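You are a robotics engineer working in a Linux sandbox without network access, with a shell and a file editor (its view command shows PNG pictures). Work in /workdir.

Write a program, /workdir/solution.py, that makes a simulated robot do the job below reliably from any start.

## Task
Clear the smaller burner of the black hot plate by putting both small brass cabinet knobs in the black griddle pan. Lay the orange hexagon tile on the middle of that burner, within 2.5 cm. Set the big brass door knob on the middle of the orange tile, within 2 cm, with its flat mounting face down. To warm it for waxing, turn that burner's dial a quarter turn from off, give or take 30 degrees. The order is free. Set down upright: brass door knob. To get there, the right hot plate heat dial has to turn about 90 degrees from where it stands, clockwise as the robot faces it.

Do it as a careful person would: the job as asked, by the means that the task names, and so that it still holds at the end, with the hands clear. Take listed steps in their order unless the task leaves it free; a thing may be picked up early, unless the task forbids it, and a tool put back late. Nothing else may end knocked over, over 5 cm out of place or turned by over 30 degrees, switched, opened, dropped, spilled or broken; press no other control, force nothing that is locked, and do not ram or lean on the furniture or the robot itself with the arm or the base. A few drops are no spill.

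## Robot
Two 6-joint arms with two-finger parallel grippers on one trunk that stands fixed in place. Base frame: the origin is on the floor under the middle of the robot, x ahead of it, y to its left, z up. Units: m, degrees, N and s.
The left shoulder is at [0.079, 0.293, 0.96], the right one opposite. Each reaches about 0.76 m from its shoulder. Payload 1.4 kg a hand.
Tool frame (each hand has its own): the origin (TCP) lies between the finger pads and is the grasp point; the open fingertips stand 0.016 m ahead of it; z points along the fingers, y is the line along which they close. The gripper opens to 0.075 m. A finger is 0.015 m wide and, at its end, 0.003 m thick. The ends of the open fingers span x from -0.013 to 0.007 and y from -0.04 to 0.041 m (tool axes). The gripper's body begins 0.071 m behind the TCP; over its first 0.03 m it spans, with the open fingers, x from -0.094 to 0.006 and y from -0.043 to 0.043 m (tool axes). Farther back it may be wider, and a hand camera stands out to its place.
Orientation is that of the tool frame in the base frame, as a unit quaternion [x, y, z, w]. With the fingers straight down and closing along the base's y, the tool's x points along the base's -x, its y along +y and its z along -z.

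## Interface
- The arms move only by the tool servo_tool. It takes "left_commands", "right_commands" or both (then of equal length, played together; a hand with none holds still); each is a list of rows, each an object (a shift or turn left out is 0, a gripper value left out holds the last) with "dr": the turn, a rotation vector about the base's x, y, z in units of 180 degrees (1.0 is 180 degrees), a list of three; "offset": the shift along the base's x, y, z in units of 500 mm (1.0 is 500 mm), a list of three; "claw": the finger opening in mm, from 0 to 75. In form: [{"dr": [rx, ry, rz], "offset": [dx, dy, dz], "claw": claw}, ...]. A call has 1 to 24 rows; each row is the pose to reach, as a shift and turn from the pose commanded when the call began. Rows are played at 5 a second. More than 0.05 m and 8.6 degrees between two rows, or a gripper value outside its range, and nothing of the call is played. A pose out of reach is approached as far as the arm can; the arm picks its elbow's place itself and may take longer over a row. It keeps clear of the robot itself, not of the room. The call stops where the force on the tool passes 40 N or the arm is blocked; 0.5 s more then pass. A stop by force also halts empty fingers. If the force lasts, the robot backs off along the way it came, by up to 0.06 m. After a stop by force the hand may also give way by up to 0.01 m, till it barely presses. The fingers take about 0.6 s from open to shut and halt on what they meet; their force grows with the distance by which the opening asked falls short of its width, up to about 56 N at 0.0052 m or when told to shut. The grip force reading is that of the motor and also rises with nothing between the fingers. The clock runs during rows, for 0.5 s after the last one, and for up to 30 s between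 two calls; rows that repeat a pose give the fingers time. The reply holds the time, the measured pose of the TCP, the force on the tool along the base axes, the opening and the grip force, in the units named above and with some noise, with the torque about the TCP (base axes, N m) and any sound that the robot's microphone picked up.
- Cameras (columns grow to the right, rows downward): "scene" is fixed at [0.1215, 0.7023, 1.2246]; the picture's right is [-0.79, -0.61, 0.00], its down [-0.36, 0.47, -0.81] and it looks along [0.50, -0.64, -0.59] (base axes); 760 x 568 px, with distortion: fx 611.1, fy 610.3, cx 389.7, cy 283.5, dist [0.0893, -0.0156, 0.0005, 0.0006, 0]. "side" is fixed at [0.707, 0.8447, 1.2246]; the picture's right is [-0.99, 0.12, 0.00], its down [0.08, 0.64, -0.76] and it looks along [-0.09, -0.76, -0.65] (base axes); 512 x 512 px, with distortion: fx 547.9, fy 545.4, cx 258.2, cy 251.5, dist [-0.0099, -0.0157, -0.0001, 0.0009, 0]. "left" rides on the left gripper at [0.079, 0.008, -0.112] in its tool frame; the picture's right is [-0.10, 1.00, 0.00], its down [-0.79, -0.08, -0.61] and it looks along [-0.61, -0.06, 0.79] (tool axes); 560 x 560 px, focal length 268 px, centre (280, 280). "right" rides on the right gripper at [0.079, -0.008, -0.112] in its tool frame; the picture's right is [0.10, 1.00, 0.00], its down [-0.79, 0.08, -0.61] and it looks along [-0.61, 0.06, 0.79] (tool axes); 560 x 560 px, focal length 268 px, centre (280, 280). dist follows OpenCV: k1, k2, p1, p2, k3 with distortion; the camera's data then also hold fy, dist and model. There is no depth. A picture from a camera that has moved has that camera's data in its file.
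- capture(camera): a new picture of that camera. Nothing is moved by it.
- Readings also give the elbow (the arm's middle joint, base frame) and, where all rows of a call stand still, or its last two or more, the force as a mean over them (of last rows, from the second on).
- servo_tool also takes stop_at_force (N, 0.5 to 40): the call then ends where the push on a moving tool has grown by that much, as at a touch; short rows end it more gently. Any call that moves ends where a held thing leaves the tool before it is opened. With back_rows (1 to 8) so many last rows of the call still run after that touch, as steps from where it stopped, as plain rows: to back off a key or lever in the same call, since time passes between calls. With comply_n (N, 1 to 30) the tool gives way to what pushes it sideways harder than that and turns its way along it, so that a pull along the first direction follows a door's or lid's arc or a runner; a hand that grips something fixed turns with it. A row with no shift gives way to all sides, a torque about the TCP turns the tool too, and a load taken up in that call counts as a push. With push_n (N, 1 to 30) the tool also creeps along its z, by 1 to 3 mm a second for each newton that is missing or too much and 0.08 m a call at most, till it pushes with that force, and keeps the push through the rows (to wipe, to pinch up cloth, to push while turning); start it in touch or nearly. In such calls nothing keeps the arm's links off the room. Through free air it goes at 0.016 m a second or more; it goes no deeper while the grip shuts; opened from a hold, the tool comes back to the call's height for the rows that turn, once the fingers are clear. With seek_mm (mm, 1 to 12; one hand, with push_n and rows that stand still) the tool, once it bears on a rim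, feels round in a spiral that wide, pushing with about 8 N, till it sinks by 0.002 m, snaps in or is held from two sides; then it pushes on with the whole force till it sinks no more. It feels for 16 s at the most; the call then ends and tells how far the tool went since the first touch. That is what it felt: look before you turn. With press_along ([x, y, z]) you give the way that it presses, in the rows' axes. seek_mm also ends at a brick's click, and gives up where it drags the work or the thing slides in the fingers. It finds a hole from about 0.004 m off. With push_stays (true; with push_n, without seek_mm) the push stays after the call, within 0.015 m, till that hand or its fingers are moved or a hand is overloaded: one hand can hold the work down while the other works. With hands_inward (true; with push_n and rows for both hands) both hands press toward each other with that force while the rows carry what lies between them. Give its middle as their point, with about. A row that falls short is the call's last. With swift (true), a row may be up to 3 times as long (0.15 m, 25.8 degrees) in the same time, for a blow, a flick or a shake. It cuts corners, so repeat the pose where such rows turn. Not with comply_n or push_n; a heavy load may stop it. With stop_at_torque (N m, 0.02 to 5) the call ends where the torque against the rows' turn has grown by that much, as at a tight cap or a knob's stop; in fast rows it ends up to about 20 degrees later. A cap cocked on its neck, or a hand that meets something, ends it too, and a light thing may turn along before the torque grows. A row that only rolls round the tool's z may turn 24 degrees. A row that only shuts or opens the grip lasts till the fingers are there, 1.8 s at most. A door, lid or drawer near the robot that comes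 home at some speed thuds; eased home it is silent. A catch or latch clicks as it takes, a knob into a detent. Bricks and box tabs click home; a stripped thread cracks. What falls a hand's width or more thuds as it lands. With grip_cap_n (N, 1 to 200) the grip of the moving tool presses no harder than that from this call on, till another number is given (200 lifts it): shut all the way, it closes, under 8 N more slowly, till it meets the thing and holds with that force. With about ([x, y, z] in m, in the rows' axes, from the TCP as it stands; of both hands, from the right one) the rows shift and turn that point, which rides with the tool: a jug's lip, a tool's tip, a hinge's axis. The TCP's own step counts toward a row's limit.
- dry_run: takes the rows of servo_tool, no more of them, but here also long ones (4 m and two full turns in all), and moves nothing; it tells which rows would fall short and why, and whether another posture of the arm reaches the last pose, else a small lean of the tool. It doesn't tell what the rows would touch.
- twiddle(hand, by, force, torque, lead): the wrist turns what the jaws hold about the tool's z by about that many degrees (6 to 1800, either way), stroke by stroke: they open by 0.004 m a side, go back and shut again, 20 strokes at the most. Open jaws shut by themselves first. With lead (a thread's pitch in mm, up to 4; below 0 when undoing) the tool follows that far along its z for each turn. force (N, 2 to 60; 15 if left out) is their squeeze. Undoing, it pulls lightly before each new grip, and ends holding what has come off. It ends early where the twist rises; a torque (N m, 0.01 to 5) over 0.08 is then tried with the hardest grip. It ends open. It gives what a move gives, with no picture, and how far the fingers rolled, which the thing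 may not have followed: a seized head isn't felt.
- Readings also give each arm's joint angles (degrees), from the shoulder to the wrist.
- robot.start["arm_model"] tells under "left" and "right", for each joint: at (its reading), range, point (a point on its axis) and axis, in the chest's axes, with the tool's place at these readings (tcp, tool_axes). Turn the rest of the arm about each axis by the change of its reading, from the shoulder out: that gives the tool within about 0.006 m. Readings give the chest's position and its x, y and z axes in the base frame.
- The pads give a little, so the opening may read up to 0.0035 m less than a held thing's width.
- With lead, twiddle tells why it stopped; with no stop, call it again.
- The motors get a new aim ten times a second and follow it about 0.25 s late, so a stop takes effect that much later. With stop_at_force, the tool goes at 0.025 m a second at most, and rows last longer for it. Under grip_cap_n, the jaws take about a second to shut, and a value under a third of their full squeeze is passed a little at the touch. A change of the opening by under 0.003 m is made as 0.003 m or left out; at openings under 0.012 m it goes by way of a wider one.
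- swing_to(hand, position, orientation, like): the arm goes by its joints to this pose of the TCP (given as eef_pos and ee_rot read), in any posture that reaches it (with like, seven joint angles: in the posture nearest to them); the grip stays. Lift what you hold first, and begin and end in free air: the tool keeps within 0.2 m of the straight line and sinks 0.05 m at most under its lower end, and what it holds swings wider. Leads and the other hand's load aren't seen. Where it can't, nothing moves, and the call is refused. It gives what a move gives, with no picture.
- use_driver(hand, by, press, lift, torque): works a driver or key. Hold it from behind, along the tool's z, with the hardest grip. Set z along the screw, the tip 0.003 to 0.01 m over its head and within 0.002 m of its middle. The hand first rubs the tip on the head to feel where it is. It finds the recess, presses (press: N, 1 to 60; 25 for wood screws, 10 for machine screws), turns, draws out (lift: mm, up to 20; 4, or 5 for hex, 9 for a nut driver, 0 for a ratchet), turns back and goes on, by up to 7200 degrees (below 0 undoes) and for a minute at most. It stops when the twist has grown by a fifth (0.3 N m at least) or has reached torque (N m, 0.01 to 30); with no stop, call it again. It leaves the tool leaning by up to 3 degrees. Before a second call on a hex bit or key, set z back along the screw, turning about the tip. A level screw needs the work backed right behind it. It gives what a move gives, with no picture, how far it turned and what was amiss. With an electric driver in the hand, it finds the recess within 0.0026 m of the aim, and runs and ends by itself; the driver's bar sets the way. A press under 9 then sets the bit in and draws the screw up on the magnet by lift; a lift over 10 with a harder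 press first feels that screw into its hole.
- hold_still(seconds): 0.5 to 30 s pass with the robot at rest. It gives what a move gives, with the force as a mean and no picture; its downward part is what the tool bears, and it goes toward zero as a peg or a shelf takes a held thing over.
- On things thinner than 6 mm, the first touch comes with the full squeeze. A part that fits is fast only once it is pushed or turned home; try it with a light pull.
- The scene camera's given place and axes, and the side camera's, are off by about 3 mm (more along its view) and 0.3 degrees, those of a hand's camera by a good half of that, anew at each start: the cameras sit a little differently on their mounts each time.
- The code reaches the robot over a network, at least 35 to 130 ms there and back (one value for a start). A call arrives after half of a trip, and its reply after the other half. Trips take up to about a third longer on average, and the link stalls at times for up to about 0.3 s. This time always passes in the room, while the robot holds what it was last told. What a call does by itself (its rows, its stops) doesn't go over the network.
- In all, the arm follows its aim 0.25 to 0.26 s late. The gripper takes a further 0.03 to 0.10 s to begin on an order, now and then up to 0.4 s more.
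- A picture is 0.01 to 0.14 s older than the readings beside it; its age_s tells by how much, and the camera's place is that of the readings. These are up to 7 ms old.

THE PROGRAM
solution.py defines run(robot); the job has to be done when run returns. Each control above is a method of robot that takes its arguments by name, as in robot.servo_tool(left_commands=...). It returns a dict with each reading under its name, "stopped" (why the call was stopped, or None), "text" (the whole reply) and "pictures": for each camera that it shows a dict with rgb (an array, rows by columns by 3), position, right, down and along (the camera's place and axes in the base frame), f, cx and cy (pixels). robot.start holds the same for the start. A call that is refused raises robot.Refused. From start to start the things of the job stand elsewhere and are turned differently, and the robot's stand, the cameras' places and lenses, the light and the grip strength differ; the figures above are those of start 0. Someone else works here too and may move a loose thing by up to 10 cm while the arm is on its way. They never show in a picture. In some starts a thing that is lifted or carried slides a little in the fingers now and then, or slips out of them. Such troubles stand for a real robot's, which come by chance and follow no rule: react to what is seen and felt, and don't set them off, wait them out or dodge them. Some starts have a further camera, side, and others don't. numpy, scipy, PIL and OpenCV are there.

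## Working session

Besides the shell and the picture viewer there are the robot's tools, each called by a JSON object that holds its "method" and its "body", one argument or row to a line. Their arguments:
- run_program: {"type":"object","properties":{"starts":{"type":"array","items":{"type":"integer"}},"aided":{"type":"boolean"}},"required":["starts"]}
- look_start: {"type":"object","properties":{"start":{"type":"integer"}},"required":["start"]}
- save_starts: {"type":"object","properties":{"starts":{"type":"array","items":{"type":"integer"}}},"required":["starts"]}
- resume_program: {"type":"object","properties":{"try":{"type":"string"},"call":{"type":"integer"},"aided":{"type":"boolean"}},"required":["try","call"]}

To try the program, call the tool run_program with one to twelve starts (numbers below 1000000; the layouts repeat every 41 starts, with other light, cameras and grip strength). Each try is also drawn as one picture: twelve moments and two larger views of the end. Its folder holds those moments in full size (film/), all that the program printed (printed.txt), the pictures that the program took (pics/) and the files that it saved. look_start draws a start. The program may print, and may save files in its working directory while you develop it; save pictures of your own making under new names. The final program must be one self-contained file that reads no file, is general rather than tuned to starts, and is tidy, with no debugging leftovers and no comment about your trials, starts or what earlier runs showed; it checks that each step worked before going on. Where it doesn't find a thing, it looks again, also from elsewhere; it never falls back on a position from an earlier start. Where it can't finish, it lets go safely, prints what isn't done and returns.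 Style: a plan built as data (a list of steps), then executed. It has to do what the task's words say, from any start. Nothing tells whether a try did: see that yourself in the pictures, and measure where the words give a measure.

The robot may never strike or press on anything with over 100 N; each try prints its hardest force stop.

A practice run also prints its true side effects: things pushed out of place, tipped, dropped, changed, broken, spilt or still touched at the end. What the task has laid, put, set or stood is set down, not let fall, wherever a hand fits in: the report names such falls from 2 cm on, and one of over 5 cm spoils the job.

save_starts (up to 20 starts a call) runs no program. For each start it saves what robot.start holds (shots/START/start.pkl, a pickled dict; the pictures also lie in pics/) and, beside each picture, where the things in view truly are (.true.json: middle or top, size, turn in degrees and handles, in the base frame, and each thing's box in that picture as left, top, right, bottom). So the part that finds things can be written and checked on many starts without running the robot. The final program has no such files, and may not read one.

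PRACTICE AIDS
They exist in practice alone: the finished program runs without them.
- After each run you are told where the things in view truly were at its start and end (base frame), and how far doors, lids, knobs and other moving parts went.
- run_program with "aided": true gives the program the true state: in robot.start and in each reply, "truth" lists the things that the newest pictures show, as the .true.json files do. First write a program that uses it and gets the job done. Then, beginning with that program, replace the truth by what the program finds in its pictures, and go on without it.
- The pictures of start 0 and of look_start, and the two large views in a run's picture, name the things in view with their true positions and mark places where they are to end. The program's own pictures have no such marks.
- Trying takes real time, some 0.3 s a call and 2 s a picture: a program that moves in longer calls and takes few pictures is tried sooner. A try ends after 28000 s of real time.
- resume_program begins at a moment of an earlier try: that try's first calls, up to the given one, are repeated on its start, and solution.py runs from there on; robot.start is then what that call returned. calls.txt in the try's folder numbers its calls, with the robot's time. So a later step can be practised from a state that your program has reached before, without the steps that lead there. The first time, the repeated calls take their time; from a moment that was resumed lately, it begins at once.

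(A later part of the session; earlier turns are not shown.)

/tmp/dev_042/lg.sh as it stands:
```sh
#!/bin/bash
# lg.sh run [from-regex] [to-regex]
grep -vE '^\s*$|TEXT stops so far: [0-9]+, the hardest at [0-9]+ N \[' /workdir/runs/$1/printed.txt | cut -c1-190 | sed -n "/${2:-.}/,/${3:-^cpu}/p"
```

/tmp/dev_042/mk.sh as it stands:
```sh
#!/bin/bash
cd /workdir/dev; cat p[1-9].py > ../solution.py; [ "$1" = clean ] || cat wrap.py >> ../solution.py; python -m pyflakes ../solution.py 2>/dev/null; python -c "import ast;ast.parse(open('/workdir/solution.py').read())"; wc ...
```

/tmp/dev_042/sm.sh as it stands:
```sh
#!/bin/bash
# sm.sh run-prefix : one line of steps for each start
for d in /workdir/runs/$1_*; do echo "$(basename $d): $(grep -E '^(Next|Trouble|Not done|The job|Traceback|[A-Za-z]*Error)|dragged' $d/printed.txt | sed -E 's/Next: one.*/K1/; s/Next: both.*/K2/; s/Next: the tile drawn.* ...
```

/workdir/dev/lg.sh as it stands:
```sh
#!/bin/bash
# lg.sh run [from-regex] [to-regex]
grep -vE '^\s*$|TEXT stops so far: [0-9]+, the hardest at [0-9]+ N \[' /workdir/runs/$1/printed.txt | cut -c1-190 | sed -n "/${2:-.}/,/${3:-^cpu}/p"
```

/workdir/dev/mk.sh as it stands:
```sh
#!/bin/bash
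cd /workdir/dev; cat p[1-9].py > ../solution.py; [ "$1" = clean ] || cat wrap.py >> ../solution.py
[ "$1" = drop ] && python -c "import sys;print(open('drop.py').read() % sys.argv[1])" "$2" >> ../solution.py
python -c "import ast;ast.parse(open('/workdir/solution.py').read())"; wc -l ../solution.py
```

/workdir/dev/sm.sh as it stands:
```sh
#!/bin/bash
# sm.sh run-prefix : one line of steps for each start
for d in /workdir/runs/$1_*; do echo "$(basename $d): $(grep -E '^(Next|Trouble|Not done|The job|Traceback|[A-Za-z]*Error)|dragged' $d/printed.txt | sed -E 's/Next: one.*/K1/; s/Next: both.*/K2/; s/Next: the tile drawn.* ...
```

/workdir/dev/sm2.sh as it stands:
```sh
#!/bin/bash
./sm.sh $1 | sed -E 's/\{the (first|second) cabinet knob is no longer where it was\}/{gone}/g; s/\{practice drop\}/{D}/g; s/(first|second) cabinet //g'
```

```bash
cd /workdir/dev && ./lg.sh 058_start229 'the tile on the burner' 'dial a quarter' | cut -c1-330 | head -60; echo; ./lg.sh 058_start236 'both cabinet' 'drawn over' | cut -c1-260 | head -70
```

```text
Next: the tile on the burner
   [76] travel right c0.1 h-10 p90 i12 err [-0.  -0.5  1.1]
   [78] travel left c2.8 h-30 p33 i66 err [ 1.1  0.6 -2.5]
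   [79] aim tile e[ 0.5 -0.4  0.8]  shift [ 0.7 -1.   0.8] off [ 0.5  0.3  0.5  5.9  0.5 -2.3]
      [80] TEXT left hand out of reach, approached as far as the arm can: row 8 (row 8: the arm would meet the robot's body; short by 0.005 m and 0.0 degrees) [55.3, 101.1, 0.0, 96.2, -78.3,
Trouble: the left arm came too near the robot itself
   [81] grip [75.] 0.075 err [ 0.6 -1.2  0.5] F [-0.3, 1.8, 3.4]
      [82] TEXT left hand out of reach, approached as far as the arm can: row 2 (row 2: the arm would meet the robot's body; short by 0.006 m and 0.0 degrees) [55.6, 101.1, 0.0, 97.2, -78.9,
Trouble while letting go: the left arm came too near the robot itself
   [83] travel left c0.0 h-7 p70 i312 err [-0.6 -4.3  5. ]
   [84] update 0.60 True [ 0.2  0.2  0.8  4.9  0.6 -2.4]
   [86] observe le sc si tile e[-0.1  0.5  0.8] door e[ 0.3 -0.1  0. ] firs e[ 0.5  0.8 -0. ] seco e[-0.3  0.1 -0. ] box [-1.1 -1.5] 2
Next: the tile on the burner
   [87] travel left c2.3 h-43 p33 i10 err [ 0.9 -1.4  2. ]
   [88] aim tile e[-0.1  0.5  0.8]  shift [ 0.4 -2.   0.9] off [ 0.5  0.4  0.6  5.5  0.3 -2.3]
   [89] settle [ 0.2 -0.4 -1.4] sag [ 0.3  0.5 -0.1 -0.2  0.3  0.4]
   [92] settle [ 0.9  1.2 -0.9] sag [ 0.3  0.5 -0.2  0.3  0.3  0.4]
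   [94] grip [  0. 200.] 0.0064 err [-0.1 -0.7  0.5] F [-0.1, -0.4, -4.1]
   [95] took tile [-27.1   0.   27.1] w 0.0062 err [-2.9  1.  -2.6]
   [95] route 3 over [26 27 28 29 30 31 32 84 86 88 90 27 29 21 23 25] z [76 77 78 79 80 81 82 84 86 88 90 91 93 95 97 99]
   [96] travel left c0.1 h-23 p31 i53 err [-2.7 -1.1 -0.1]
      [97] TRUE hexagon floor tile [0.609, 0.153, 0.559] -152.0 29
   [99] held [-27.1   0.   27.1] -> [-31.1   0.   44.1] turn [ 0. -0.  0.] before e[-14.8   3.3   7.6] after e[ 0.1  1.2 -1.2] w 0.0062
   [99] route 1 over [26 27 29 30 32 34] z [101 102 103 105 107 109]
   [100] travel left c0.2 h-15 p34 i64 err [ 0.8 -0.3  0.6]
   [100] settle [-0.8  0.3 -0.6] sag [ 0.4  0.7 -0.6  0.1  0.4  0.5]
      [105] TRUE hexagon floor tile [0.599, 0.166, 0.518] -144.0 0
   [107] observe le sc si tile e[-0.4 -0.3  0.5] door e[-0.7 -0.1  0. ] firs e[ 0.4  0.8 -0. ] seco e[-0.8  0.1 -0. ] box [-1.1 -1.6] 2
Next: the door knob upright on the tile's middle
   [109] travel left c0.1 h10 p90 i12 err [ 1.7 -3.2  7.7]
   [111] travel right c0.0 h23 p56 i0 err [-1.6  1.9  1.4]
   [112] aim door knob e[-0.4 -0.1  0.1]  shift [ 1.5 -1.2  0.8] off [0.1 0.1 0.3 2.1 1.6 0.2]
   [114] aim door knob e[-0.4 -0.1  0.1]  shift [ 1.3 -1.7  0.6] off [0.1 0.1 0.3 2.1 1.5 0.2]
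   [115] settle [ 0.1 -1.2 -0.3] sag [-0.2  0.1 -0.3  0.2  0.1  0. ]
   [116] grip [68.   6.5] 0.0691 err [0.3 0.4 0.2] F [-1.1, -1.0, 0.8]
   [116] settle [-0.3 -0.4 -0.2] sag [-0.2  0.1 -0.3  0.2  0.1  0. ]
   [117] grip [64.   6.5] 0.0649 err [ 0.6 -0.1  0.2] F [-1.7, -0.9, 1.4]
   [118] grip [60.   6.5] 0.0614 err [0.5 0.1 0.2] F [-1.3, -0.6, 1.0]
   [119] grip [56.   6.5] 0.0614 err [0.5 0.1 0.2] F [-2.3, -0.4, 1.6]
   [120] grip [  0. 200.] 0.0607 err [0.5 0.1 0.2] F [-2.2, -0.8, 1.9]
   [121] took door knob [ 3.4  0.  14.5] w 0.0607 err [-2.7 -1.7 -3.5]
   [121] route 4 over [25 37 49 61 73 85 85 85 85 85 85 85 85 85 85 85 73 61 49 37 25] z [25 37 49 61 73 85 84 84 84 84 85 84 84 84 84 85 73 61 49 37 25]
   [122] travel right c0.0 h50 p56 i0 err [0.6 0.5 0.1]
      [123] TRUE brass door knob [0.385, 0.077, 0.494] 175.0 0
   [123] held [ 3.4  0.  14.5] -> [ 2.9  0.  14.1] turn [-0. -2.  0.] before e[-0.4 -0.1  0.8] after e[-0.2  0.   1.4] w 0.0605
   [126] settle [ 0.6 -0.9 -0.4] sag [-0.2 -0.   0.2 -0.3 -0.  -0.1]
   [128] grip [75.] 0.075 err [1.1 0.4 2.1] F [-0.9, -0.1, 0.9]
      [131] TRUE brass door knob [0.386, 0.08, 0.472] 176.0 0
   [133] observe ri sc si tile e[-0.6 -0.4  0.5] door e[0.4 1.2 0. ] firs e[-0.4  0.6 -0. ] seco e[ 0.3  0.4 -0. ] box [-0.5 -1.8] 2
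Next: the door knob upright on the tile's middle
   [135] travel right c0.1 h-10 p90 i12 err [ 1.  -0.7 -2.3]
   [136] travel left c0.0 h-36 p56 i0 err [-1.   3.5  1.1]
   [137] aim door knob e[0.5 1.3 0. ]  shift [-0.2 -1.9  1.1] off [ 0.4  0.3  0.6  5.1  0.2 -2.5]
   [139] aim door knob e[0.5 1.3 0. ]  shift [-0.2 -2.4  2.1] off [ 0.4  0.4  0.6  5.2  0.1 -2.5]
   [141] settle [ 0.9  0.5 -0.3] sag [ 0.2  0.7 -0.1 -1.  -0.2  0.3]
   [142] grip [68.   6.5] 0.0689 err [-0.2  0.   0.2] F [0.5, -0.9, -1.4]
   [142] settle [ 0.3 -0.1 -0.4] sag [ 0.2  0.7 -0.1 -1.  -0.2  0.3]
   [143] grip [64.   6.5] 0.0649 err [-0.5 -0.3  0.2] F [0.1, -0.6, -1.1]
   [144] grip [60.   6.5] 0.0603 err [-0.3 -0.   0.3] F [0.2, 0.1, 0.2]
   [145] grip [56.   6.5] 0.0603 err [-0.3 -0.   0.3] F [0.2, -0.8, -0.3]

Next: both cabinet knobs in the pan
   [42] travel right c0.6 h23 p36 i0 err [ 0.5 -1.   0.8]
   [43] aim second cabinet knob e[ 0.2 -1.2  0.5]  shift [-0.6  0.9 -0.3] off [-0.3  0.2  0.5  4.1 -0.7 -2.8]
      [45] TRUE cabinet knob [0.624, -0.104, 0.527] 172.0 0
Trouble: the second cabinet knob is no longer where it was
   [46] grip [70.2] 0.0702 err [2.3 1.3 2. ] F [0.7, 0.3, -0.2]
   [49] travel right c0.0 h11 p70 i312 err [-2.2 -0.6 -0.4]
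   [50] update 0.57 True [-0.4  0.2  0.2  4.  -1.1 -2.9]
   [52] observe ri sc si tile e[ 0.2 -0.6  0.6] door e[-1.1 -0.2  0. ] firs e[ 0.2  1.1 -0. ] seco e[ 4.3 12.9  0.5] box [-1.8 -0.6] 0
Next: both cabinet knobs in the pan
   [53] travel right c0.1 h21 p48 i0 err [ 1.  -0.5  1.4]
Trouble: the second cabinet knob is no longer where it was
   [55] grip [69.9] 0.0699 err [ 1.1 -0.2  1.8] F [0.0, -0.6, -0.6]
   [56] travel right c0.0 h41 p70 i452 err [-1.1  1.3  0.3]
   [57] update 0.69 True [-0.5  0.1  0.3  4.1 -1.2 -2.9]
   [59] observe ri sc si tile e[ 0.1 -0.6  0.7] door e[-0.2 -0.2  0. ] firs e[ 0.1  0.6 -0. ] seco e[ 0.7 -0.6  0.5] box [-1.9 -0.6] -1
Next: both cabinet knobs in the pan
   [60] travel right c0.0 h19 p52 i0 err [-0.4 -0.5  0. ]
   [61] aim second cabinet knob e[ 0.6 -0.7  0.6]  shift [-0.1  1.5  0.5] off [-0.7  0.   0.4  4.3 -0.9 -3. ]
   [63] aim second cabinet knob e[ 0.5 -0.7  0.6]  shift [-0.3  1.5  0.6] off [-0.7  0.   0.4  4.3 -0.8 -3. ]
   [68] settle [2.6 0.2 2.6] sag [-0.1 -0.1  0.1 -0.2 -0.  -0.1]
   [69] grip [36.   6.5] 0.0369 err [-2.4 -1.8 -2.7] F [4.9, 1.6, -4.1]
   [70] settle [-0.3  0.3 -0.1] sag [-0.1 -0.1 -0.  -0.2 -0.  -0.1]
   [71] grip [32.   6.5] 0.033 err [3.5 0.1 2.8] F [-2.8, -0.3, 1.5]
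   [72] grip [28.   6.5] 0.0291 err [4.6 0.5 3.8] F [2.6, 1.2, -1.1]
   [73] grip [24.   6.5] 0.0278 err [4.3 0.5 3.6] F [2.5, 2.0, 0.3]
   [74] grip [ 0. 18.] 0.0276 err [4.3 0.6 3.6] F [2.1, 1.3, 0.0]
   [75] took second cabinet knob [5.7 0.  9.7] w 0.0276 err [-1.1 -1.3 -2.8]
   [75] route 4 over [ 22  24  25  27  28  30  28  27  27  39  40 103 102 102 103 105  89  73  57  41  25] z [ 97  98 100 102 103 105 103 102 102 103 105 103 102 102 103 105  89  73  57  41 
   [76] travel right c0.0 h30 p52 i0 err [ 2.3 -0.4  3.5]
      [77] TRUE cabinet knob [0.439, -0.094, 0.481] -176.0 0
   [77] held [5.7 0.  9.7] -> [ 4.7  0.  10.3] turn [ 0. -6. -0.] before e[0.3 3.1 0.5] after e[1.3 3.7 0.7] w 0.0276
   [79] settle [-0.1 -1.   0.4] sag [-0.  -0.1  0.2 -0.3  0.  -0.1]
   [81] grip [50.] 0.0497 err [1.3 0.9 1.5] F [0.2, -0.3, -0.1]
      [84] TRUE cabinet knob [0.434, -0.092, 0.452] -176.0 0
   [86] observe ri sc si tile e[-1.1 -0.7  0.8] door e[-0.9  0.1  0. ] firs e[ 0.1  0.4 -0. ] seco e[0.9 1.4 0.5] box [0.9 0.3] 0
Next: both cabinet knobs in the pan
   [88] travel right c0.1 h-10 p90 i12 err [ 0.2 -2.4  2.4]
   [90] travel left c0.0 h-46 p52 i0 err [-1.3  2.3 -2. ]
   [91] aim second cabinet knob e[0.8 1.6 0.4]  shift [-0.3 -0.4  0.1] off [ 0.2  0.   0.2 -1.2 -0.3  0.1]
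   [93] aim second cabinet knob e[0.8 1.7 0.4]  shift [-0.1 -0.4  0.5] off [ 0.2 -0.   0.2 -1.1 -0.3  0.2]
   [94] settle [ 0.7 -0.4  0.8] sag [-0.   0.1 -0.5  0.4 -0.2 -0.2]
   [95] grip [36.   6.5] 0.0369 err [ 1.6 -1.5  1.5] F [-0.3, -0.2, 1.9]
   [97] settle [-0.8  0.4 -0.7] sag [-0.   0.1 -0.4  0.4 -0.2 -0.2]
   [98] grip [32.   6.5] 0.0309 err [0.6 0.7 0. ] F [2.4, -1.3, -2.0]
   [99] grip [28.   6.5] 0.0294 err [ 0.3  0.6 -0.1] F [1.1, 0.7, 0.3]
   [100] grip [24.   6.5] 0.0294 err [ 0.3  0.6 -0.1] F [-0.1, 0.4, 0.4]
   [101] grip [ 0. 18.] 0.0289 err [ 0.3  0.5 -0.1] F [-0.7, 0.9, 0.9]
   [102] took second cabinet knob [-0.7 -0.   9.7] w 0.0289 err [-1.3  2.  -3.1]
   [102] route 4 over [ 25  45  65  85 106 125 125 125 125  61  61  61  34  46  46  46  42  38  33  29  25] z [ 25  45  65  85 106 125 125 125 125 125 125 125 125 125 125 125 121 117 113 109
   [103] travel left c0.0 h-18 p52 i0 err [-0.4 -0.1 -0.7]
      [104] TRUE cabinet knob [0.617, 0.113, 0.557] -148.0 0
   [104] held [-0.7 -0.   9.7] -> [-1.5 -0.   8.1] turn [-0. -5.  0.] before e[ 1.8  5.3 -1.2] after e[1.5 5.4 0.6] w 0.0289
   [106] settle [ 0.2  0.8 -0.3] sag [ 0.  -0.  -0.1  0.1 -0.1 -0. ]
   [108] grip [50.] 0.0499 err [ 3.6 -0.5  2.8] F [2.6, -0.7, -1.0]
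      [111] TRUE cabinet knob [0.621, 0.116, 0.532] -147.0 0
   [113] observe le sc si tile e[-1.1 -1.   0.6] door e[-1.4 -0.8  0. ] firs e[ 0.6  1.6 -0. ] seco e[ 0.6  1.4 -0. ] box [ 0.9 -0. ] 0
Next: the tile drawn over an edge
```

```bash
cd /workdir/dev && cat drop.py; for f in ../runs/0{46,47,52,54,55,58}_*/printed.txt; do grep -B6 -A12 'TEXT.*left the tool' $f | grep -E 'took|route|TEXT|TRUE' | cut -c1-210 | sed "s|^|$(basename $(dirname $f)) |"; done | head -90
```

```text
# ---- dev: practice drops
_DROP = %s
_dropped = {}
_tk = Worker.take
def _take(j, a, t, *x):
    r = _tk(j, a, t, *x); a._carrying = t.name.split()[-2 if 'knob' in t.name else -1]; return r
Worker.take = _take
_fo = Arm.follow
def _follow(a, path, **k):
    kind = a.__dict__.pop('_carrying', None)
    if kind and _dropped.get(kind, 0) < _DROP.get(kind, (0,))[0]:
        _dropped[kind] = _dropped.get(kind, 0) + 1
        rng = np.random.default_rng(int(abs(a.pose()[0]).sum() * 1e7)); path = np.array(path)
        s = np.r_[0, np.cumsum(np.linalg.norm(np.diff(forward(a.base, path)[0], axis=0), axis=1))]
        n = max(int(np.searchsorted(s, s[-1] * rng.uniform(*_DROP[kind][1:]))), 1); n = min(n, len(path) - 2)
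        _fo(a, path[:n], learn=False); _p('DROP', kind, n, len(path), a.pose()[0] * 1e3)
        _fo(a, path[n:n + 2], claw=a.opening() + .012, learn=False); a.grip(0)
        raise Slip('practice drop')
    return _fo(a, path, **k)
Arm.follow = _follow
PLAN[:] = PLAN[slice(*_DROP.get('steps', (None,)))]
046_start12       [23] TEXT stopped in row 4 (left hand): the held thing left the tool; the commanded pose is now the measured one [14.8, 84.0, 0.0, 84.8, -23.8, 90.6, -0.6] [0.535, 0.1766, 0.537]
046_start12    [26] took second cabinet knob [-1.2  0.  10.8] w 0.0281 err [-0.8  0.7 -2. ]
046_start12       [28] TRUE cabinet knob [0.57, 0.365, 0.559] -157.0 1
046_start12       [35] TRUE cabinet knob [0.57, 0.368, 0.532] -157.0 0
047_start26    [24] took second cabinet knob [-0.9 -0.   9.7] w 0.0274 err [-0.7  0.5 -2.2]
047_start26       [25] TEXT stopped in row 9 (left hand): the held thing left the tool; the commanded pose is now the measured one [7.2, 78.8, 0.0, 81.1, -12.1, 87.9, -2.8] [0.5662, 0.2318, 0.5756]
047_start26       [29] TRUE cabinet knob [0.531, 0.144, 0.519] -16.0 90
047_start29    [27] took first cabinet knob [-2.4 -0.   8.8] w 0.0286 err [-2.2  2.8 -4. ]
047_start29       [28] TEXT stopped in row 13 (left hand): the held thing left the tool; the commanded pose is now the measured one [14.7, 78.6, 0.0, 83.4, -17.6, 89.7, 3.9] [0.5583, 0.1654, 0.5769]
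047_start29       [34] TRUE cabinet knob [0.555, 0.14, 0.532] -163.0 0
047_start29       [40] TRUE cabinet knob [0.575, -0.049, 0.527] -178.0 0
047_start33       [46] TEXT stopped in row 2 (left hand): the held thing left the tool; the commanded pose is now the measured one [29.7, 101.3, 0.0, 46.4, -16.9, 89.7, 0.2] [0.5927, -0.0049, 0.5431]
047_start33    [49] took second cabinet knob [ 3.7 -0.   9.3] w 0.0276 err [-2.8  1.7 -5.2]
047_start33       [51] TRUE cabinet knob [0.595, 0.227, 0.56] -163.0 0
047_start33       [60] TRUE cabinet knob [0.598, 0.229, 0.532] -162.0 0
047_start35       [26] TEXT stopped in row 4 (left hand): the held thing left the tool; the commanded pose is now the measured one [31.7, 103.5, 0.0, 40.4, -11.9, 90.0, -0.2] [0.5862, -0.0253, 0.5417]
047_start35    [29] took first cabinet knob [ 6.6 -0.  10.2] w 0.0282 err [ 0.1 -0.1 -1.8]
047_start35       [31] TRUE cabinet knob [0.623, 0.166, 0.565] -163.0 1
047_start35       [37] TRUE cabinet knob [0.621, 0.17, 0.532] -163.0 0
047_start37    [47] took first cabinet knob [-0.4 -0.   8.6] w 0.0277 err [-1.9  2.3 -4. ]
047_start37       [48] TEXT stopped in row 5 (left hand): the held thing left the tool; the commanded pose is now the measured one [26.7, 87.5, 0.0, 68.6, -28.2, 90.7, -0.4] [0.5975, 0.032, 0.59]
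047_start37       [54] TRUE cabinet knob [0.587, -0.003, 0.527] 163.0 0
047_start39    [100] took tile [-20.7   0.   35.1] w 0.0063 err [-0.1  0.4 -0. ]
047_start39       [101] TEXT stopped in row 5 (left hand): the held thing left the tool; the commanded pose is now the measured one [48.8, 90.9, 0.0, 100.5, -72.4, 108.4, 100.8] [0.4064, -0.078, 0.5914]
047_start39       [105] TRUE hexagon floor tile [0.381, -0.091, 0.473] 178.0 42
047_start40       [23] TEXT stopped in row 4 (left hand): the held thing left the tool; the commanded pose is now the measured one [33.1, 98.7, 0.0, 51.2, -9.0, 89.5, 1.3] [0.5389, -0.0152, 0.5242]
047_start40    [26] took first cabinet knob [ 1.1 -0.   8.5] w 0.0283 err [-2.8  2.4 -3.7]
047_start40       [28] TRUE cabinet knob [0.572, 0.165, 0.561] -161.0 1
047_start40       [35] TRUE cabinet knob [0.57, 0.167, 0.532] -161.0 0
052_start17       [35] TEXT stopped in row 4 (right hand): the held thing left the tool; the commanded pose is now the measured one [25.8, 112.8, 0.0, 35.5, -29.1, 89.4, -0.6] [0.6276, -0.0237, 0.5249]
052_start17    [38] took second cabinet knob [1.  0.  8.5] w 0.0279 err [-1.3 -1.7 -3.6]
052_start17       [40] TRUE cabinet knob [0.539, 0.089, 0.545] -171.0 0
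052_start17       [47] TRUE cabinet knob [0.537, 0.093, 0.517] -170.0 0
052_start61       [82] TEXT stopped in row 4 (left hand): the held thing left the tool; the commanded pose is now the measured one [16.5, 113.2, 0.0, 29.5, -20.3, 87.9, 3.9] [0.6696, 0.1099, 0.5325]
052_start61    [85] took first cabinet knob [ 1.6 -0.   8. ] w 0.0283 err [-3.1  0.5 -5.3]
052_start61       [87] TRUE cabinet knob [0.638, 0.335, 0.558] -163.0 1
052_start61       [94] TRUE cabinet knob [0.642, 0.336, 0.532] -163.0 0
054_start203       [22] TEXT stopped in row 3 (left hand): the held thing left the tool; the commanded pose is now the measured one [13.6, 84.7, 0.0, 82.7, -20.1, 89.5, 0.2] [0.5334, 0.1832, 0.5323]
054_start203    [25] took second cabinet knob [-0.2 -0.   9.7] w 0.0282 err [-1.2  0.9 -1.1]
054_start203    [25] route 3 over [25 29 33 37 41 45 45 58 29 40 41 37 34 31 28 25] z [101 105 109 113 117 121 121 120 120 120 121 118 114 111 108 105]
054_start203       [27] TRUE cabinet knob [0.572, 0.371, 0.558] -158.0 0
054_start203       [33] TRUE cabinet knob [0.572, 0.372, 0.532] -158.0 0
054_start206       [23] TEXT stopped in row 4 (left hand): the held thing left the tool; the commanded pose is now the measured one [10.4, 78.5, 0.0, 104.1, -32.3, 89.9, 0.4] [0.4616, 0.2256, 0.5345]
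054_start206    [26] took first cabinet knob [-1.6 -0.   9.9] w 0.0284 err [-0.6 -0.2  0.9]
054_start206    [26] route 3 over [24 28 32 36 40 44 42 54 25 37 40 37 34 31 28 25] z [100 104 108 112 116 120 118 117 117 118 120 117 114 111 108 105]
054_start206       [28] TRUE cabinet knob [0.364, 0.403, 0.556] -101.0 0
054_start206       [34] TRUE cabinet knob [0.366, 0.405, 0.532] -100.0 0
054_start206       [57] TEXT stopped in row 4 (left hand): the held thing left the tool; the commanded pose is now the measured one [8.6, 84.2, 0.0, 83.6, -21.3, 89.9, 0.7] [0.544, 0.226, 0.5355]
054_start206    [60] took second cabinet knob [-0.3  0.   9.6] w 0.0282 err [-2.2  0.2 -0.4]
054_start206    [60] route 3 over [25 33 41 49 57 65 59 69 69 54 60 53 46 39 32 25] z [101 109 117 125 133 141 135 132 131 135 141 134 127 120 113 106]
054_start206       [62] TRUE cabinet knob [0.365, 0.458, 0.555] -93.0 1
054_start206       [68] TRUE cabinet knob [0.368, 0.461, 0.532] -89.0 0
054_start206    [176] took door knob [ 7.9  0.  23.5] w 0.0568 err [-2.2  0.4 -2.8]
054_start206    [176] route 3 over [ 23  47  72  96 120 143 140  77  64  58  61  54  47  40  32  25] z [ 25  49  73  97 121 145 142 140 140 141 145 137 130 123 115 108]
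054_start206       [177] TEXT stopped in row 4 (left hand): the held thing left the tool; the commanded pose is now the measured one [19.1, 81.1, 0.0, 64.3, -5.2, 90.1, 0.8] [0.6167, 0.1071, 0.6203]
054_start206       [181] TRUE brass door knob [0.596, 0.107, 0.472] -73.0 0
055_start215       [35] TEXT stopped in row 4 (left hand): the held thing left the tool; the commanded pose is now the measured one [30.2, 99.7, 0.0, 42.6, -2.5, 89.7, 4.2] [0.5756, -0.0051, 0.547]
055_start215    [38] took second cabinet knob [ 3.3 -0.   9.9] w 0.0285 err [-3.6  2.7 -4.5]
055_start215    [38] route 3 over [27 35 43 51 59 67 40 74 48 61 62 55 47 40 32 25] z [104 112 120 128 136 144 142 141 141 142 143 136 128 121 113 106]
055_start215       [40] TRUE cabinet knob [0.575, 0.214, 0.555] -156.0 1
055_start215       [46] TRUE cabinet knob [0.581, 0.218, 0.532] -155.0 0
055_start215    [63] took first cabinet knob [-0.8 -0.   9.2] w 0.027 err [-2.   3.2 -3.3]
055_start215    [63] route 3 over [25 33 41 49 57 65 71 44 55 57 61 54 47 39 32 25] z [102 110 118 126 134 142 138 136 136 138 142 135 128 120 113 106]
055_start215       [64] TEXT stopped in row 9 (left hand): the held thing left the tool; the commanded pose is now the measured one [14.2, 76.2, 0.0, 83.5, -19.3, 89.5, 4.0] [0.5792, 0.1638, 0.6009]
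055_start215       [70] TRUE cabinet knob [0.6, 0.109, 0.517] -152.0 180
055_start221    [109] took door knob [ 3.  -0.  14.7] w 0.0611 err [-2.2  1.2 -1.2]
055_start221    [109] route 2 over [ 24  41  57  73  89 104 101 100  39  28  25] z [ 27  43  59  75  91 107 104 103 103 106 109]
055_start221       [110] TEXT stopped in row 5 (right hand): the held thing left the tool; the commanded pose is now the measured one [1.3, 73.1, 0.0, 93.0, -23.0, 88.4, 0.8] [0.5584, -0.2839, 0.5948]
055_start221       [114] TRUE brass door knob [0.556, -0.275, 0.472] 89.0 0
058_start228    [54] took second cabinet knob [-1.3 -0.   9.4] w 0.0273 err [-2.3 -0.4 -5.6]
058_start228    [54] route 4 over [ 27  28  28  29  29  30  26  24  24  26  41  36  99  99 101 105  89  73  57  41  25] z [102 102 103 103 104 105 101  98  98 100 105 100  98  98 100 105  89  72  56  40  25]
058_start228       [55] TEXT stopped in row 10 (right hand): the held thing left the tool; the commanded pose is now the measured one [26.2, 85.5, 0.0, 97.2, -57.0, 88.6, 1.4] [0.5068, -0.0741, 0.557]
058_start228       [59] TRUE cabinet knob [0.551, -0.067, 0.517] -178.0 0
058_start233    [27] took first cabinet knob [-0.9 -0.   9.4] w 0.0279 err [-0.9  0.1  0. ]
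058_start233    [27] route 4 over [26 29 32 35 38 41 38 36 47 22 37 34 33 33 34 37 34 32 30 27 25] z [102 105 108 111 114 117 114 112 112 114 117 115 113 114 115 117 115 112 110 108 105]
058_start233       [28] TEXT stopped in row 9 (right hand): the held thing left the tool; the commanded pose is now the measured one [-4.0, 76.6, 0.0, 92.8, -26.3, 90.4, -3.9] [0.5488, -0.3383, 0.5729]
058_start233       [34] TRUE cabinet knob [0.508, -0.359, 0.517] 138.0 0
058_start234    [24] took first cabinet knob [-0.2 -0.  10.2] w 0.0286 err [-0.1  0.5 -3. ]
058_start234    [24] route 4 over [24 27 30 33 36 39 39 49 49 23 34 34 34 34 34 34 33 31 29 27 25] z [100 103 106 109 112 115 115 115 115 115 115 115 115 115 115 115 113 111 109 108 106]
058_start234       [25] TEXT stopped in row 8 (left hand): the held thing left the tool; the commanded pose is now the measured one [21.8, 82.4, 0.0, 72.1, -10.8, 90.1, 3.8] [0.5678, 0.0936, 0.5798]
058_start234       [31] TRUE cabinet knob [0.566, 0.055, 0.517] 159.0 0
```

```bash
cd /workdir/dev && ./mk.sh drop "{'door': (4,.1,.95), 'steps': (6,)}"
```

```text
2021 ../solution.py
```

{"method": "run_program", "body": {
  "starts": [228,231,233,235,237,239],
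  "aided": true
}}

```text
start 228: the program ran to its end; ended at 414 s after 211 calls; force stops 0; side effects: door knob tipped; door knob was dropped, not set down; picture: runs/059_start228/film.png
truly, at the start (base frame, m): cabinet knob middle [0.59, -0.07, 0.527], turned 180.0 degrees; griddle pan middle [0.686, 0.117, 0.537], turned -30.0 degrees; cabinet knob middle [0.65, -0.05, 0.527], turned 180.0 degrees; hexagon floor tile middle [0.5, -0.32, 0.493], turned 180.0 degrees; right plate top [0.64, -0.085, 0.515], turned -90.0 degrees; brass door knob middle [0.638, -0.331, 0.472], turned -139.0 degrees; right hot plate heat dial middle [0.499, -0.085, 0.479], turned to 210.0 degrees (shut 210.0, open 0.0); left hot plate heat dial middle [0.499, 0.165, 0.479], turned to 210.0 degrees (shut 210.0, open 0.0); soda cup middle [0.53, -0.575, 0.815], turned 180.0 degrees; finish nail box middle [0.5, -0.32, 0.465], turned 180.0 degrees; hot plate middle [0.635, 0.04, 0.477], turned -90.0 degrees
truly, at the end (base frame, m): cabinet knob middle [0.564, 0.123, 0.532], turned -162.0 degrees; griddle pan middle [0.686, 0.117, 0.537], turned -30.0 degrees; cabinet knob middle [0.619, 0.121, 0.532], turned -144.0 degrees; hexagon floor tile middle [0.643, -0.082, 0.518], turned 169.0 degrees; right plate top [0.64, -0.085, 0.515], turned -90.0 degrees; brass door knob middle [0.645, -0.257, 0.469], turned -179.0 degrees; right hot plate heat dial middle [0.498, -0.085, 0.479], turned to 210.0 degrees (shut 210.0, open 0.0); soda cup middle [0.53, -0.575, 0.815], turned 180.0 degrees
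truly, parts that move: right hot plate heat dial turns from 210 (shut) to 0 (open) degrees: 210 at the start, 210 to 210 on the way, 210 at the end; left hot plate heat dial turns from 210 (shut) to 0 (open) degrees: 210 at the start, 210 to 210 on the way, 210 at the end; microwave door turns from 0 (shut) to 100 (open) degrees: 0 at the start, 0 to 0 on the way, 0 at the end

start 231: the program ran to its end; ended at 534 s after 246 calls; force stops 0; side effects: none; picture: runs/059_start231/film.png
truly, at the start (base frame, m): cabinet knob middle [0.54, 0.08, 0.527], turned 180.0 degrees; griddle pan middle [0.636, 0.267, 0.537], turned -30.0 degrees; cabinet knob middle [0.6, 0.1, 0.527], turned 180.0 degrees; hexagon floor tile middle [0.45, -0.17, 0.493], turned 180.0 degrees; right plate top [0.59, 0.065, 0.515], turned -90.0 degrees; brass door knob middle [0.586, -0.213, 0.472], turned 125.0 degrees; right hot plate heat dial middle [0.449, 0.065, 0.479], turned to 210.0 degrees (shut 210.0, open 0.0); soda cup middle [0.48, -0.425, 0.815], turned 180.0 degrees; finish nail box middle [0.45, -0.17, 0.465], turned 180.0 degrees; takeout box middle [0.65, -0.46, 0.77], turned -90.0 degrees; left hot plate heat dial middle [0.449, 0.315, 0.479], turned to 210.0 degrees (shut 210.0, open 0.0)
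truly, at the end (base frame, m): cabinet knob middle [0.576, 0.336, 0.532], turned -150.0 degrees; griddle pan middle [0.636, 0.267, 0.537], turned -30.0 degrees; cabinet knob middle [0.574, 0.268, 0.532], turned -162.0 degrees; hexagon floor tile middle [0.593, 0.07, 0.518], turned -130.0 degrees; right plate top [0.59, 0.065, 0.515], turned -90.0 degrees; brass door knob middle [0.595, 0.07, 0.554], turned -171.0 degrees; right hot plate heat dial middle [0.449, 0.065, 0.479], turned to 210.0 degrees (shut 210.0, open 0.0); soda cup middle [0.48, -0.425, 0.815], turned 180.0 degrees; microwave door middle [0.398, -0.564, 0.591], turned to 0.0 degrees (shut 0.0, open 100.0); takeout box middle [0.52, -0.64, 0.76], turned -90.0 degrees
truly, parts that move: right hot plate heat dial turns from 210 (shut) to 0 (open) degrees: 210 at the start, 210 to 210 on the way, 210 at the end; left hot plate heat dial turns from 210 (shut) to 0 (open) degrees: 210 at the start, 210 to 210 on the way, 210 at the end; microwave door turns from 0 (shut) to 100 (open) degrees: 0 at the start, 0 to 0 on the way, 0 at the end

start 233: the program ran to its end; ended at 433 s after 212 calls; force stops 0; side effects: door knob tipped; door knob was dropped, not set down; picture: runs/059_start233/film.png
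truly, at the start (base frame, m): cabinet knob middle [0.438, -0.396, 0.527], turned 135.0 degrees; griddle pan middle [0.638, -0.331, 0.537], turned -75.0 degrees; cabinet knob middle [0.495, -0.424, 0.527], turned 135.0 degrees; hexagon floor tile middle [0.198, -0.509, 0.493], turned 135.0 degrees; right plate top [0.463, -0.442, 0.515], turned -135.0 degrees; brass door knob middle [0.252, -0.655, 0.472], turned 119.0 degrees; right hot plate heat dial middle [0.363, -0.342, 0.479], turned to 210.0 degrees (shut 210.0, open 0.0); finish nail box middle [0.198, -0.509, 0.465], turned 135.0 degrees; soda cup middle [0.039, -0.711, 0.815], turned 135.0 degrees; left hot plate heat dial middle [0.54, -0.165, 0.479], turned to 210.0 degrees (shut 210.0, open 0.0); hot plate middle [0.548, -0.35, 0.477], turned -135.0 degrees
truly, at the end (base frame, m): cabinet knob middle [0.6, -0.28, 0.532], turned 160.0 degrees; griddle pan middle [0.638, -0.331, 0.537], turned -75.0 degrees; cabinet knob middle [0.642, -0.234, 0.532], turned 127.0 degrees; hexagon floor tile middle [0.468, -0.444, 0.518], turned -180.0 degrees; right plate top [0.463, -0.442, 0.515], turned -135.0 degrees; brass door knob middle [0.286, -0.618, 0.469], turned -94.0 degrees; right hot plate heat dial middle [0.363, -0.342, 0.479], turned to 210.0 degrees (shut 210.0, open 0.0); soda cup middle [0.039, -0.711, 0.815], turned 135.0 degrees
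truly, parts that move: right hot plate heat dial turns from 210 (shut) to 0 (open) degrees: 210 at the start, 210 to 210 on the way, 210 at the end; left hot plate heat dial turns from 210 (shut) to 0 (open) degrees: 210 at the start, 210 to 210 on the way, 210 at the end; microwave door turns from 0 (shut) to 100 (open) degrees: 0 at the start, 0 to 0 on the way, 0 at the end

start 235: the program ran to its end; ended at 463 s after 227 calls; force stops 0; side effects: none; picture: runs/059_start235/film.png
truly, at the start (base frame, m): cabinet knob middle [0.54, -0.02, 0.527], turned 180.0 degrees; griddle pan middle [0.636, 0.167, 0.537], turned -30.0 degrees; cabinet knob middle [0.6, 0.0, 0.527], turned 180.0 degrees; hexagon floor tile middle [0.45, -0.27, 0.493], turned 180.0 degrees; right plate top [0.59, -0.035, 0.515], turned -90.0 degrees; brass door knob middle [0.567, -0.237, 0.472], turned -16.0 degrees; right hot plate heat dial middle [0.449, -0.035, 0.479], turned to 210.0 degrees (shut 210.0, open 0.0); soda cup middle [0.48, -0.525, 0.815], turned 180.0 degrees; left hot plate heat dial middle [0.449, 0.215, 0.479], turned to 210.0 degrees (shut 210.0, open 0.0); hot plate middle [0.585, 0.09, 0.477], turned -90.0 degrees; finish nail box middle [0.45, -0.27, 0.465], turned 180.0 degrees; takeout box middle [0.65, -0.56, 0.77], turned -90.0 degrees
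truly, at the end (base frame, m): cabinet knob middle [0.569, 0.24, 0.532], turned -153.0 degrees; griddle pan middle [0.636, 0.167, 0.537], turned -30.0 degrees; cabinet knob middle [0.573, 0.168, 0.532], turned -166.0 degrees; hexagon floor tile middle [0.594, -0.036, 0.518], turned -117.0 degrees; right plate top [0.59, -0.035, 0.515], turned -90.0 degrees; brass door knob middle [0.594, -0.034, 0.554], turned -5.0 degrees; right hot plate heat dial middle [0.448, -0.035, 0.479], turned to 210.0 degrees (shut 210.0, open 0.0); soda cup middle [0.48, -0.525, 0.815], turned 180.0 degrees
truly, parts that move: right hot plate heat dial turns from 210 (shut) to 0 (open) degrees: 210 at the start, 210 to 210 on the way, 210 at the end; left hot plate heat dial turns from 210 (shut) to 0 (open) degrees: 210 at the start, 210 to 210 on the way, 210 at the end; microwave door turns from 0 (shut) to 100 (open) degrees: 0 at the start, 0 to 0 on the way, 0 at the end

start 237: the program ran to its end; ended at 397 s after 190 calls; force stops 0; side effects: none; picture: runs/059_start237/film.png
truly, at the start (base frame, m): cabinet knob middle [0.59, 0.03, 0.527], turned 180.0 degrees; griddle pan middle [0.686, 0.217, 0.537], turned -30.0 degrees; cabinet knob middle [0.65, 0.05, 0.527], turned 180.0 degrees; hexagon floor tile middle [0.5, -0.22, 0.493], turned 180.0 degrees; right plate top [0.64, 0.015, 0.515], turned -90.0 degrees; brass door knob middle [0.635, -0.243, 0.472], turned -47.0 degrees; right hot plate heat dial middle [0.499, 0.015, 0.479], turned to 210.0 degrees (shut 210.0, open 0.0); soda cup middle [0.53, -0.475, 0.815], turned 180.0 degrees; takeout box middle [0.7, -0.51, 0.77], turned -90.0 degrees; finish nail box middle [0.5,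 -0.22, 0.465], turned 180.0 degrees; microwave door middle [0.448, -0.614, 0.591], turned to 0.0 degrees (shut 0.0, open 100.0); left hot plate heat dial middle [0.499, 0.265, 0.479], turned to 210.0 degrees (shut 210.0, open 0.0); takeout box middle [0.57, -0.69, 0.76], turned -90.0 degrees
truly, at the end (base frame, m): cabinet knob middle [0.62, 0.289, 0.532], turned -154.0 degrees; griddle pan middle [0.686, 0.217, 0.537], turned -30.0 degrees; cabinet knob middle [0.623, 0.218, 0.532], turned -166.0 degrees; hexagon floor tile middle [0.644, 0.015, 0.518], turned -122.0 degrees; right plate top [0.64, 0.015, 0.515], turned -90.0 degrees; brass door knob middle [0.64, 0.013, 0.554], turned -44.0 degrees; right hot plate heat dial middle [0.499, 0.015, 0.479], turned to 210.0 degrees (shut 210.0, open 0.0); soda cup middle [0.53, -0.475, 0.815], turned 180.0 degrees
truly, parts that move: right hot plate heat dial turns from 210 (shut) to 0 (open) degrees: 210 at the start, 210 to 210 on the way, 210 at the end; microwave door turns from 0 (shut) to 100 (open) degrees: 0 at the start, 0 to 0 on the way, 0 at the end; left hot plate heat dial turns from 210 (shut) to 0 (open) degrees: 210 at the start, 210 to 210 on the way, 210 at the end

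start 239: the program ran to its end; ended at 351 s after 172 calls; force stops 0; side effects: door knob tipped; door knob was dropped, not set down; picture: runs/059_start239/film.png
truly, at the start (base frame, m): cabinet knob middle [0.49, -0.07, 0.527], turned 180.0 degrees; griddle pan middle [0.586, 0.117, 0.537], turned -30.0 degrees; cabinet knob middle [0.55, -0.05, 0.527], turned 180.0 degrees; hexagon floor tile middle [0.4, -0.32, 0.493], turned 180.0 degrees; right plate top [0.54, -0.085, 0.515], turned -90.0 degrees; brass door knob middle [0.531, -0.352, 0.472], turned -165.0 degrees; right hot plate heat dial middle [0.399, -0.085, 0.479], turned to 210.0 degrees (shut 210.0, open 0.0); soda cup middle [0.43, -0.575, 0.815], turned 180.0 degrees; finish nail box middle [0.4, -0.32, 0.465], turned 180.0 degrees; left hot plate heat dial middle [0.399, 0.165, 0.479], turned to 210.0 degrees (shut 210.0, open 0.0); takeout box middle [0.6, -0.61, 0.77], turned -90.0 degrees; hot plate middle [0.535, 0.04, 0.477], turned -90.0 degrees
truly, at the end (base frame, m): cabinet knob middle [0.521, 0.189, 0.532], turned -153.0 degrees; griddle pan middle [0.586, 0.117, 0.537], turned -30.0 degrees; cabinet knob middle [0.519, 0.118, 0.532], turned -157.0 degrees; hexagon floor tile middle [0.544, -0.081, 0.518], turned 166.0 degrees; right plate top [0.54, -0.085, 0.515], turned -90.0 degrees; brass door knob middle [0.566, -0.255, 0.469], turned 179.0 degrees; right hot plate heat dial middle [0.398, -0.085, 0.479], turned to 210.0 degrees (shut 210.0, open 0.0); soda cup middle [0.43, -0.575, 0.815], turned 180.0 degrees
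truly, parts that move: right hot plate heat dial turns from 210 (shut) to 0 (open) degrees: 210 at the start, 210 to 210 on the way, 210 at the end; left hot plate heat dial turns from 210 (shut) to 0 (open) degrees: 210 at the start, 210 to 210 on the way, 210 at the end; microwave door turns from 0 (shut) to 100 (open) degrees: 0 at the start, 0 to 0 on the way, 0 at the end
```

```bash
cd /workdir/dev && ./sm2.sh 059 | cut -c1-400; for s in 228 233 239 231 235 237; do echo == $s; ./lg.sh 059_start$s 'door knob upright' 'XXXX' | grep -E 'DROP|TRUE|observe|Trouble' | sed -E 's/(firs|seco) e\[[^]]*\]//g; s/box .*//' | cut -c1-150 | head -22; done
```

```text
059_start228: K1 K2 K2 draw lay door {the right arm was stopped: stopped in row 4 (right hand): the held thi} door {D} door {the door knob has fallen over} door {the door knob has fallen over} door {the door knob has fallen over} door {the door knob has fallen over} door {the door knob has fallen over} door {the door knob has fallen over} door {the door knob has fallen over} door {the door knob ha
059_start231: K1 {gone} K1 K2 draw lay door {the right arm was stopped: stopped in row 5 (right hand): the held thi} door {D} door {D} door {D} nudge door {the left arm was stopped: stopped in row 4 (left hand): the held thing} door DONE 
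059_start233: K1 {gone} K1 K2 {the right arm was stopped: stopped in row 9 (right hand): the held thi} K2 draw lay door {D} door {D} door {the door knob has fallen over} door {the door knob has fallen over} door {the door knob has fallen over} door {the door knob has fallen over} door {the door knob has fallen over} door {the door knob has fallen over} door {the door knob has fallen over} door {th
059_start235: K1 K2 draw lay door {D} door {D} door {D} door {the door knob is no longer where it was} door {the door knob has fallen over} door {D} door DONE 
059_start237: K1 K2 draw lay door {D} door {D} door {D} door {D} DONE 
059_start239: K1 K2 {gone} K2 draw lay door {D} door {the door knob has fallen over} door {the door knob has fallen over} door {the door knob has fallen over} door {the door knob has fallen over} door {the door knob has fallen over} door {the door knob has fallen over} door {the door knob has fallen over} door {the door knob has fallen over} door {the door knob has fallen over} Not done: the door 
== 228
Trouble: the right arm was stopped: stopped in row 4 (right hand): the held thing left the tool; the commanded pose is now the measured one
      [145] TRUE brass door knob [0.635, -0.332, 0.472] -135.0 0
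   [147] observe ri sc si tile e[ 0.5 -0.2  0.5] door e[-1.  -0.6  0. ]   
   [160] DROP door 10 19 [ 645.7 -234.1  591.6]
Trouble: practice drop
      [166] TRUE brass door knob [0.645, -0.257, 0.469] -179.0 90
   [168] observe ri sc si tile e[0.5 0.3 0.5] door e[-0.4 -0.3  2. ]LYING   
Trouble: the door knob has fallen over
   [173] observe ri sc si tile e[0.5 0.8 0.5] door e[ 0.1 -0.3  2. ]LYING   
Trouble: the door knob has fallen over
   [178] observe ri sc si tile e[ 1.  -0.2  0.5] door e[-0.4  0.2  2. ]LYING   
Trouble: the door knob has fallen over
   [183] observe ri sc si tile e[1.  0.3 0.5] door e[-0.4  0.2  2. ]LYING   
Trouble: the door knob has fallen over
   [188] observe ri sc si tile e[0.5 0.8 0.5] door e[-0.4 -0.3  2. ]LYING   
Trouble: the door knob has fallen over
   [193] observe ri sc si tile e[ 1.  -0.2  0.5] door e[-0.4 -0.3  2. ]LYING   
Trouble: the door knob has fallen over
   [198] observe ri sc si tile e[1.  0.3 0.5] door e[-0.3  0.2  2. ]LYING   
Trouble: the door knob has fallen over
   [203] observe ri sc si tile e[0.5 0.8 0.5] door e[ 0.2 -0.3  2. ]LYING   
Trouble: the door knob has fallen over
== 233
   [138] DROP door 12 21 [ 370.3 -578.6  594.7]
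Trouble: practice drop
      [144] TRUE brass door knob [0.374, -0.581, 0.472] 139.0 0
   [146] observe ri sc si tile e[0.4 1.  0.5] door e[-0.1  0.2 -0. ]   
   [161] DROP door 10 33 [ 258.8 -507.8  684.5]
Trouble: practice drop
      [167] TRUE brass door knob [0.286, -0.618, 0.469] -94.0 90
   [169] observe ri sc si tile e[ 0.3 -1.3  0.5] door e[-2.   0.4  2. ]LYING   
Trouble: the door knob has fallen over
   [174] observe ri sc si tile e[0.3 0.1 0.5] door e[-2.   0.4  2. ]LYING   
Trouble: the door knob has fallen over
   [179] observe ri sc si tile e[-0.   0.5  0.5] door e[-1.6  0.1  2. ]LYING   
Trouble: the door knob has fallen over
   [184] observe ri sc si tile e[-0.  -0.9  0.5] door e[-2.   0.4  2. ]LYING   
Trouble: the door knob has fallen over
   [189] observe ri sc si tile e[0.3 0.1 0.5] door e[-1.3  0.4  2. ]LYING   
Trouble: the door knob has fallen over
   [194] observe ri sc si tile e[0.3 1.5 0.5] door e[-1.7  0.   2. ]LYING   
Trouble: the door knob has fallen over
   [199] observe ri sc si tile e[ 0.3 -1.3  0.5] door e[-2.   0.4  2. ]LYING   
Trouble: the door knob has fallen over
   [204] observe ri sc si tile e[0.3 0.1 0.5] door e[-2.   0.3  2. ]LYING   
== 239
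   [116] DROP door 13 19 [ 554.6 -210.3  593.1]
Trouble: practice drop
      [122] TRUE brass door knob [0.566, -0.255, 0.469] 179.0 90
   [124] observe ri sc si tile e[1.  0.6 0.5] door e[0.1 1.2 2. ]LYING   
Trouble: the door knob has fallen over
   [129] observe ri sc si tile e[1.1 0.5 0.5] door e[-0.3  2.2  2. ]LYING   
Trouble: the door knob has fallen over
   [134] observe ri sc si tile e[0.6 0.  0.5] door e[0.2 1.2 2. ]LYING   
Trouble: the door knob has fallen over
   [139] observe ri sc si tile e[0.6 0.  0.5] door e[-0.3  1.7  2. ]LYING   
Trouble: the door knob has fallen over
   [144] observe ri sc si tile e[0.6 1.  0.5] door e[-0.3  2.1  2. ]LYING   
Trouble: the door knob has fallen over
   [149] observe ri sc si tile e[ 0.1 -0.   0.5] door e[0.2 1.1 2. ]LYING   
Trouble: the door knob has fallen over
   [154] observe ri sc si tile e[0.6 0.5 0.5] door e[-0.3  1.1  2. ]LYING   
Trouble: the door knob has fallen over
   [159] observe ri sc si tile e[0.7 1.5 0.5] door e[-0.3  2.1  2. ]LYING   
Trouble: the door knob has fallen over
   [164] observe ri sc si tile e[0.2 0.5 0.5] door e[-0.3  1.1  2. ]LYING   
Trouble: the door knob has fallen over
   [169] observe ri sc si tile e[0.2 1.  0.5] door e[-0.3  1.1  2. ]LYING   
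== 231
Trouble: the right arm was stopped: stopped in row 5 (right hand): the held thing left the tool; the commanded pose is now the measured one
      [120] TRUE brass door knob [0.596, -0.213, 0.472] 117.0 0
   [122] observe ri sc si tile e[0.9 0.7 0.5] door e[ 0.7 -0.1  0. ]   
   [135] DROP door 8 20 [ 611.4 -153.   591.2]
Trouble: practice drop
      [141] TRUE brass door knob [0.614, -0.15, 0.472] 124.0 0
   [143] observe ri sc si tile e[1.  0.7 0.5] door e[ 1.6 -0.3  0. ]   
   [155] DROP door 14 17 [609.4  20.6 592.8]
Trouble: practice drop
      [161] TRUE brass door knob [0.622, -0.021, 0.543] 122.0 15
   [163] observe ri sc si tile e[1.1 0.8 0.5] door e[ 1.1 -2.2 -6.5]   
   [180] DROP door 3 8 [614.4  -3.3 590.4]
Trouble: practice drop
      [186] TRUE brass door knob [0.588, 0.003, 0.549] 146.0 10
   [188] observe ri sc si tile e[0.1 0.8 0.5] door e[ 2.2  2.  -2. ]   
      [199] TRUE hexagon floor tile [0.593, 0.068, 0.518] -130.0 0
      [199] TRUE brass door knob [0.586, -0.002, 0.549] 153.0 11
   [201] observe le sc si tile e[-0.5  2.4  0.5] door e[-2.2  1.  -2. ]   
Trouble: the left arm was stopped: stopped in row 4 (left hand): the held thing left the tool; the commanded pose is now the measured one
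      [217] TRUE brass door knob [0.595, 0.038, 0.554] -174.0 0
   [219] observe le sc si tile e[0.5 0.9 0.5] door e[ 2.9 -5.7 -7. ]   
      [232] TRUE brass door knob [0.584, 0.074, 0.582] -172.0 1
== 235
   [112] DROP door 14 17 [591.4 -79.2 593.7]
Trouble: practice drop
      [118] TRUE brass door knob [0.596, -0.129, 0.543] 28.0 13
   [120] observe ri sc si tile e[0.8 1.  0.5] door e[-1.3  3.5 -6.5]   
   [132] DROP door 5 8 [594.4 -78.1 596.6]
Trouble: practice drop
      [138] TRUE brass door knob [0.566, -0.13, 0.542] 79.0 11
   [140] observe ri sc si tile e[0.3 1.  0.5] door e[ 0.6  3.3 -5.5]   
   [153] DROP door 4 8 [581.8 -92.9 597.3]
Trouble: practice drop
      [159] TRUE brass door knob [0.583, -0.129, 0.543] 97.0 13
   [161] observe ri sc si tile e[0.3 1.  0.5] door e[-0.3  3.4 -6.5]   
      [165] TRUE brass door knob [0.502, -0.125, 0.537] -11.0 0
Trouble: the door knob is no longer where it was
   [172] observe ri sc si tile e[0.1 1.  0.5] door e[18.5 -0.5 -1.5]LYING   
Trouble: the door knob has fallen over
   [177] observe ri sc si tile e[0.1 1.1 0.5] door e[ 1.   0.6 -0.5]   
   [190] DROP door 2 11 [ 497.9 -126.9  592.9]
Trouble: practice drop
   [198] observe ri sc si tile e[0.1 1.1 0.5] door e[ 0.6  1.2 -0.5]   
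      [213] TRUE brass door knob [0.594, -0.036, 0.583] -5.0 0
      [222] TRUE brass door knob [0.594, -0.034, 0.554] -5.0 0
== 237
   [113] DROP door 14 19 [655.5 -87.3 590.1]
Trouble: practice drop
      [119] TRUE brass door knob [0.657, -0.094, 0.537] -42.0 0
   [121] observe ri sc si tile e[ 1.4 -0.   0.5] door e[ 0.2  0.8 -0.5]   
   [133] DROP door 3 10 [650.5 -86.4 580.4]
Trouble: practice drop
      [139] TRUE brass door knob [0.654, -0.095, 0.537] -42.0 0
   [141] observe ri sc si tile e[1.5 0.5 0.5] door e[-0.1  0.3 -0.5]   
   [157] DROP door 7 10 [649.4 -31.3 588.2]
Trouble: practice drop
      [163] TRUE brass door knob [0.642, -0.046, 0.55] -31.0 12
   [165] observe ri sc si tile e[1.5 1.5 0.5] door e[ 0.5  3.  -3. ]   
   [179] DROP door 1 4 [643.8 -32.4 591.5]
Trouble: practice drop
      [185] TRUE brass door knob [0.64, 0.013, 0.554] -44.0 0
   [187] observe ri sc si tile e[1.5 0.5 0.5] door e[ 0.2  0.9 -0. ]   
   [190] observe sc si tile e[ 1.5 -0.5  0.5] door e[-0.3  0.4 -0. ]   
```

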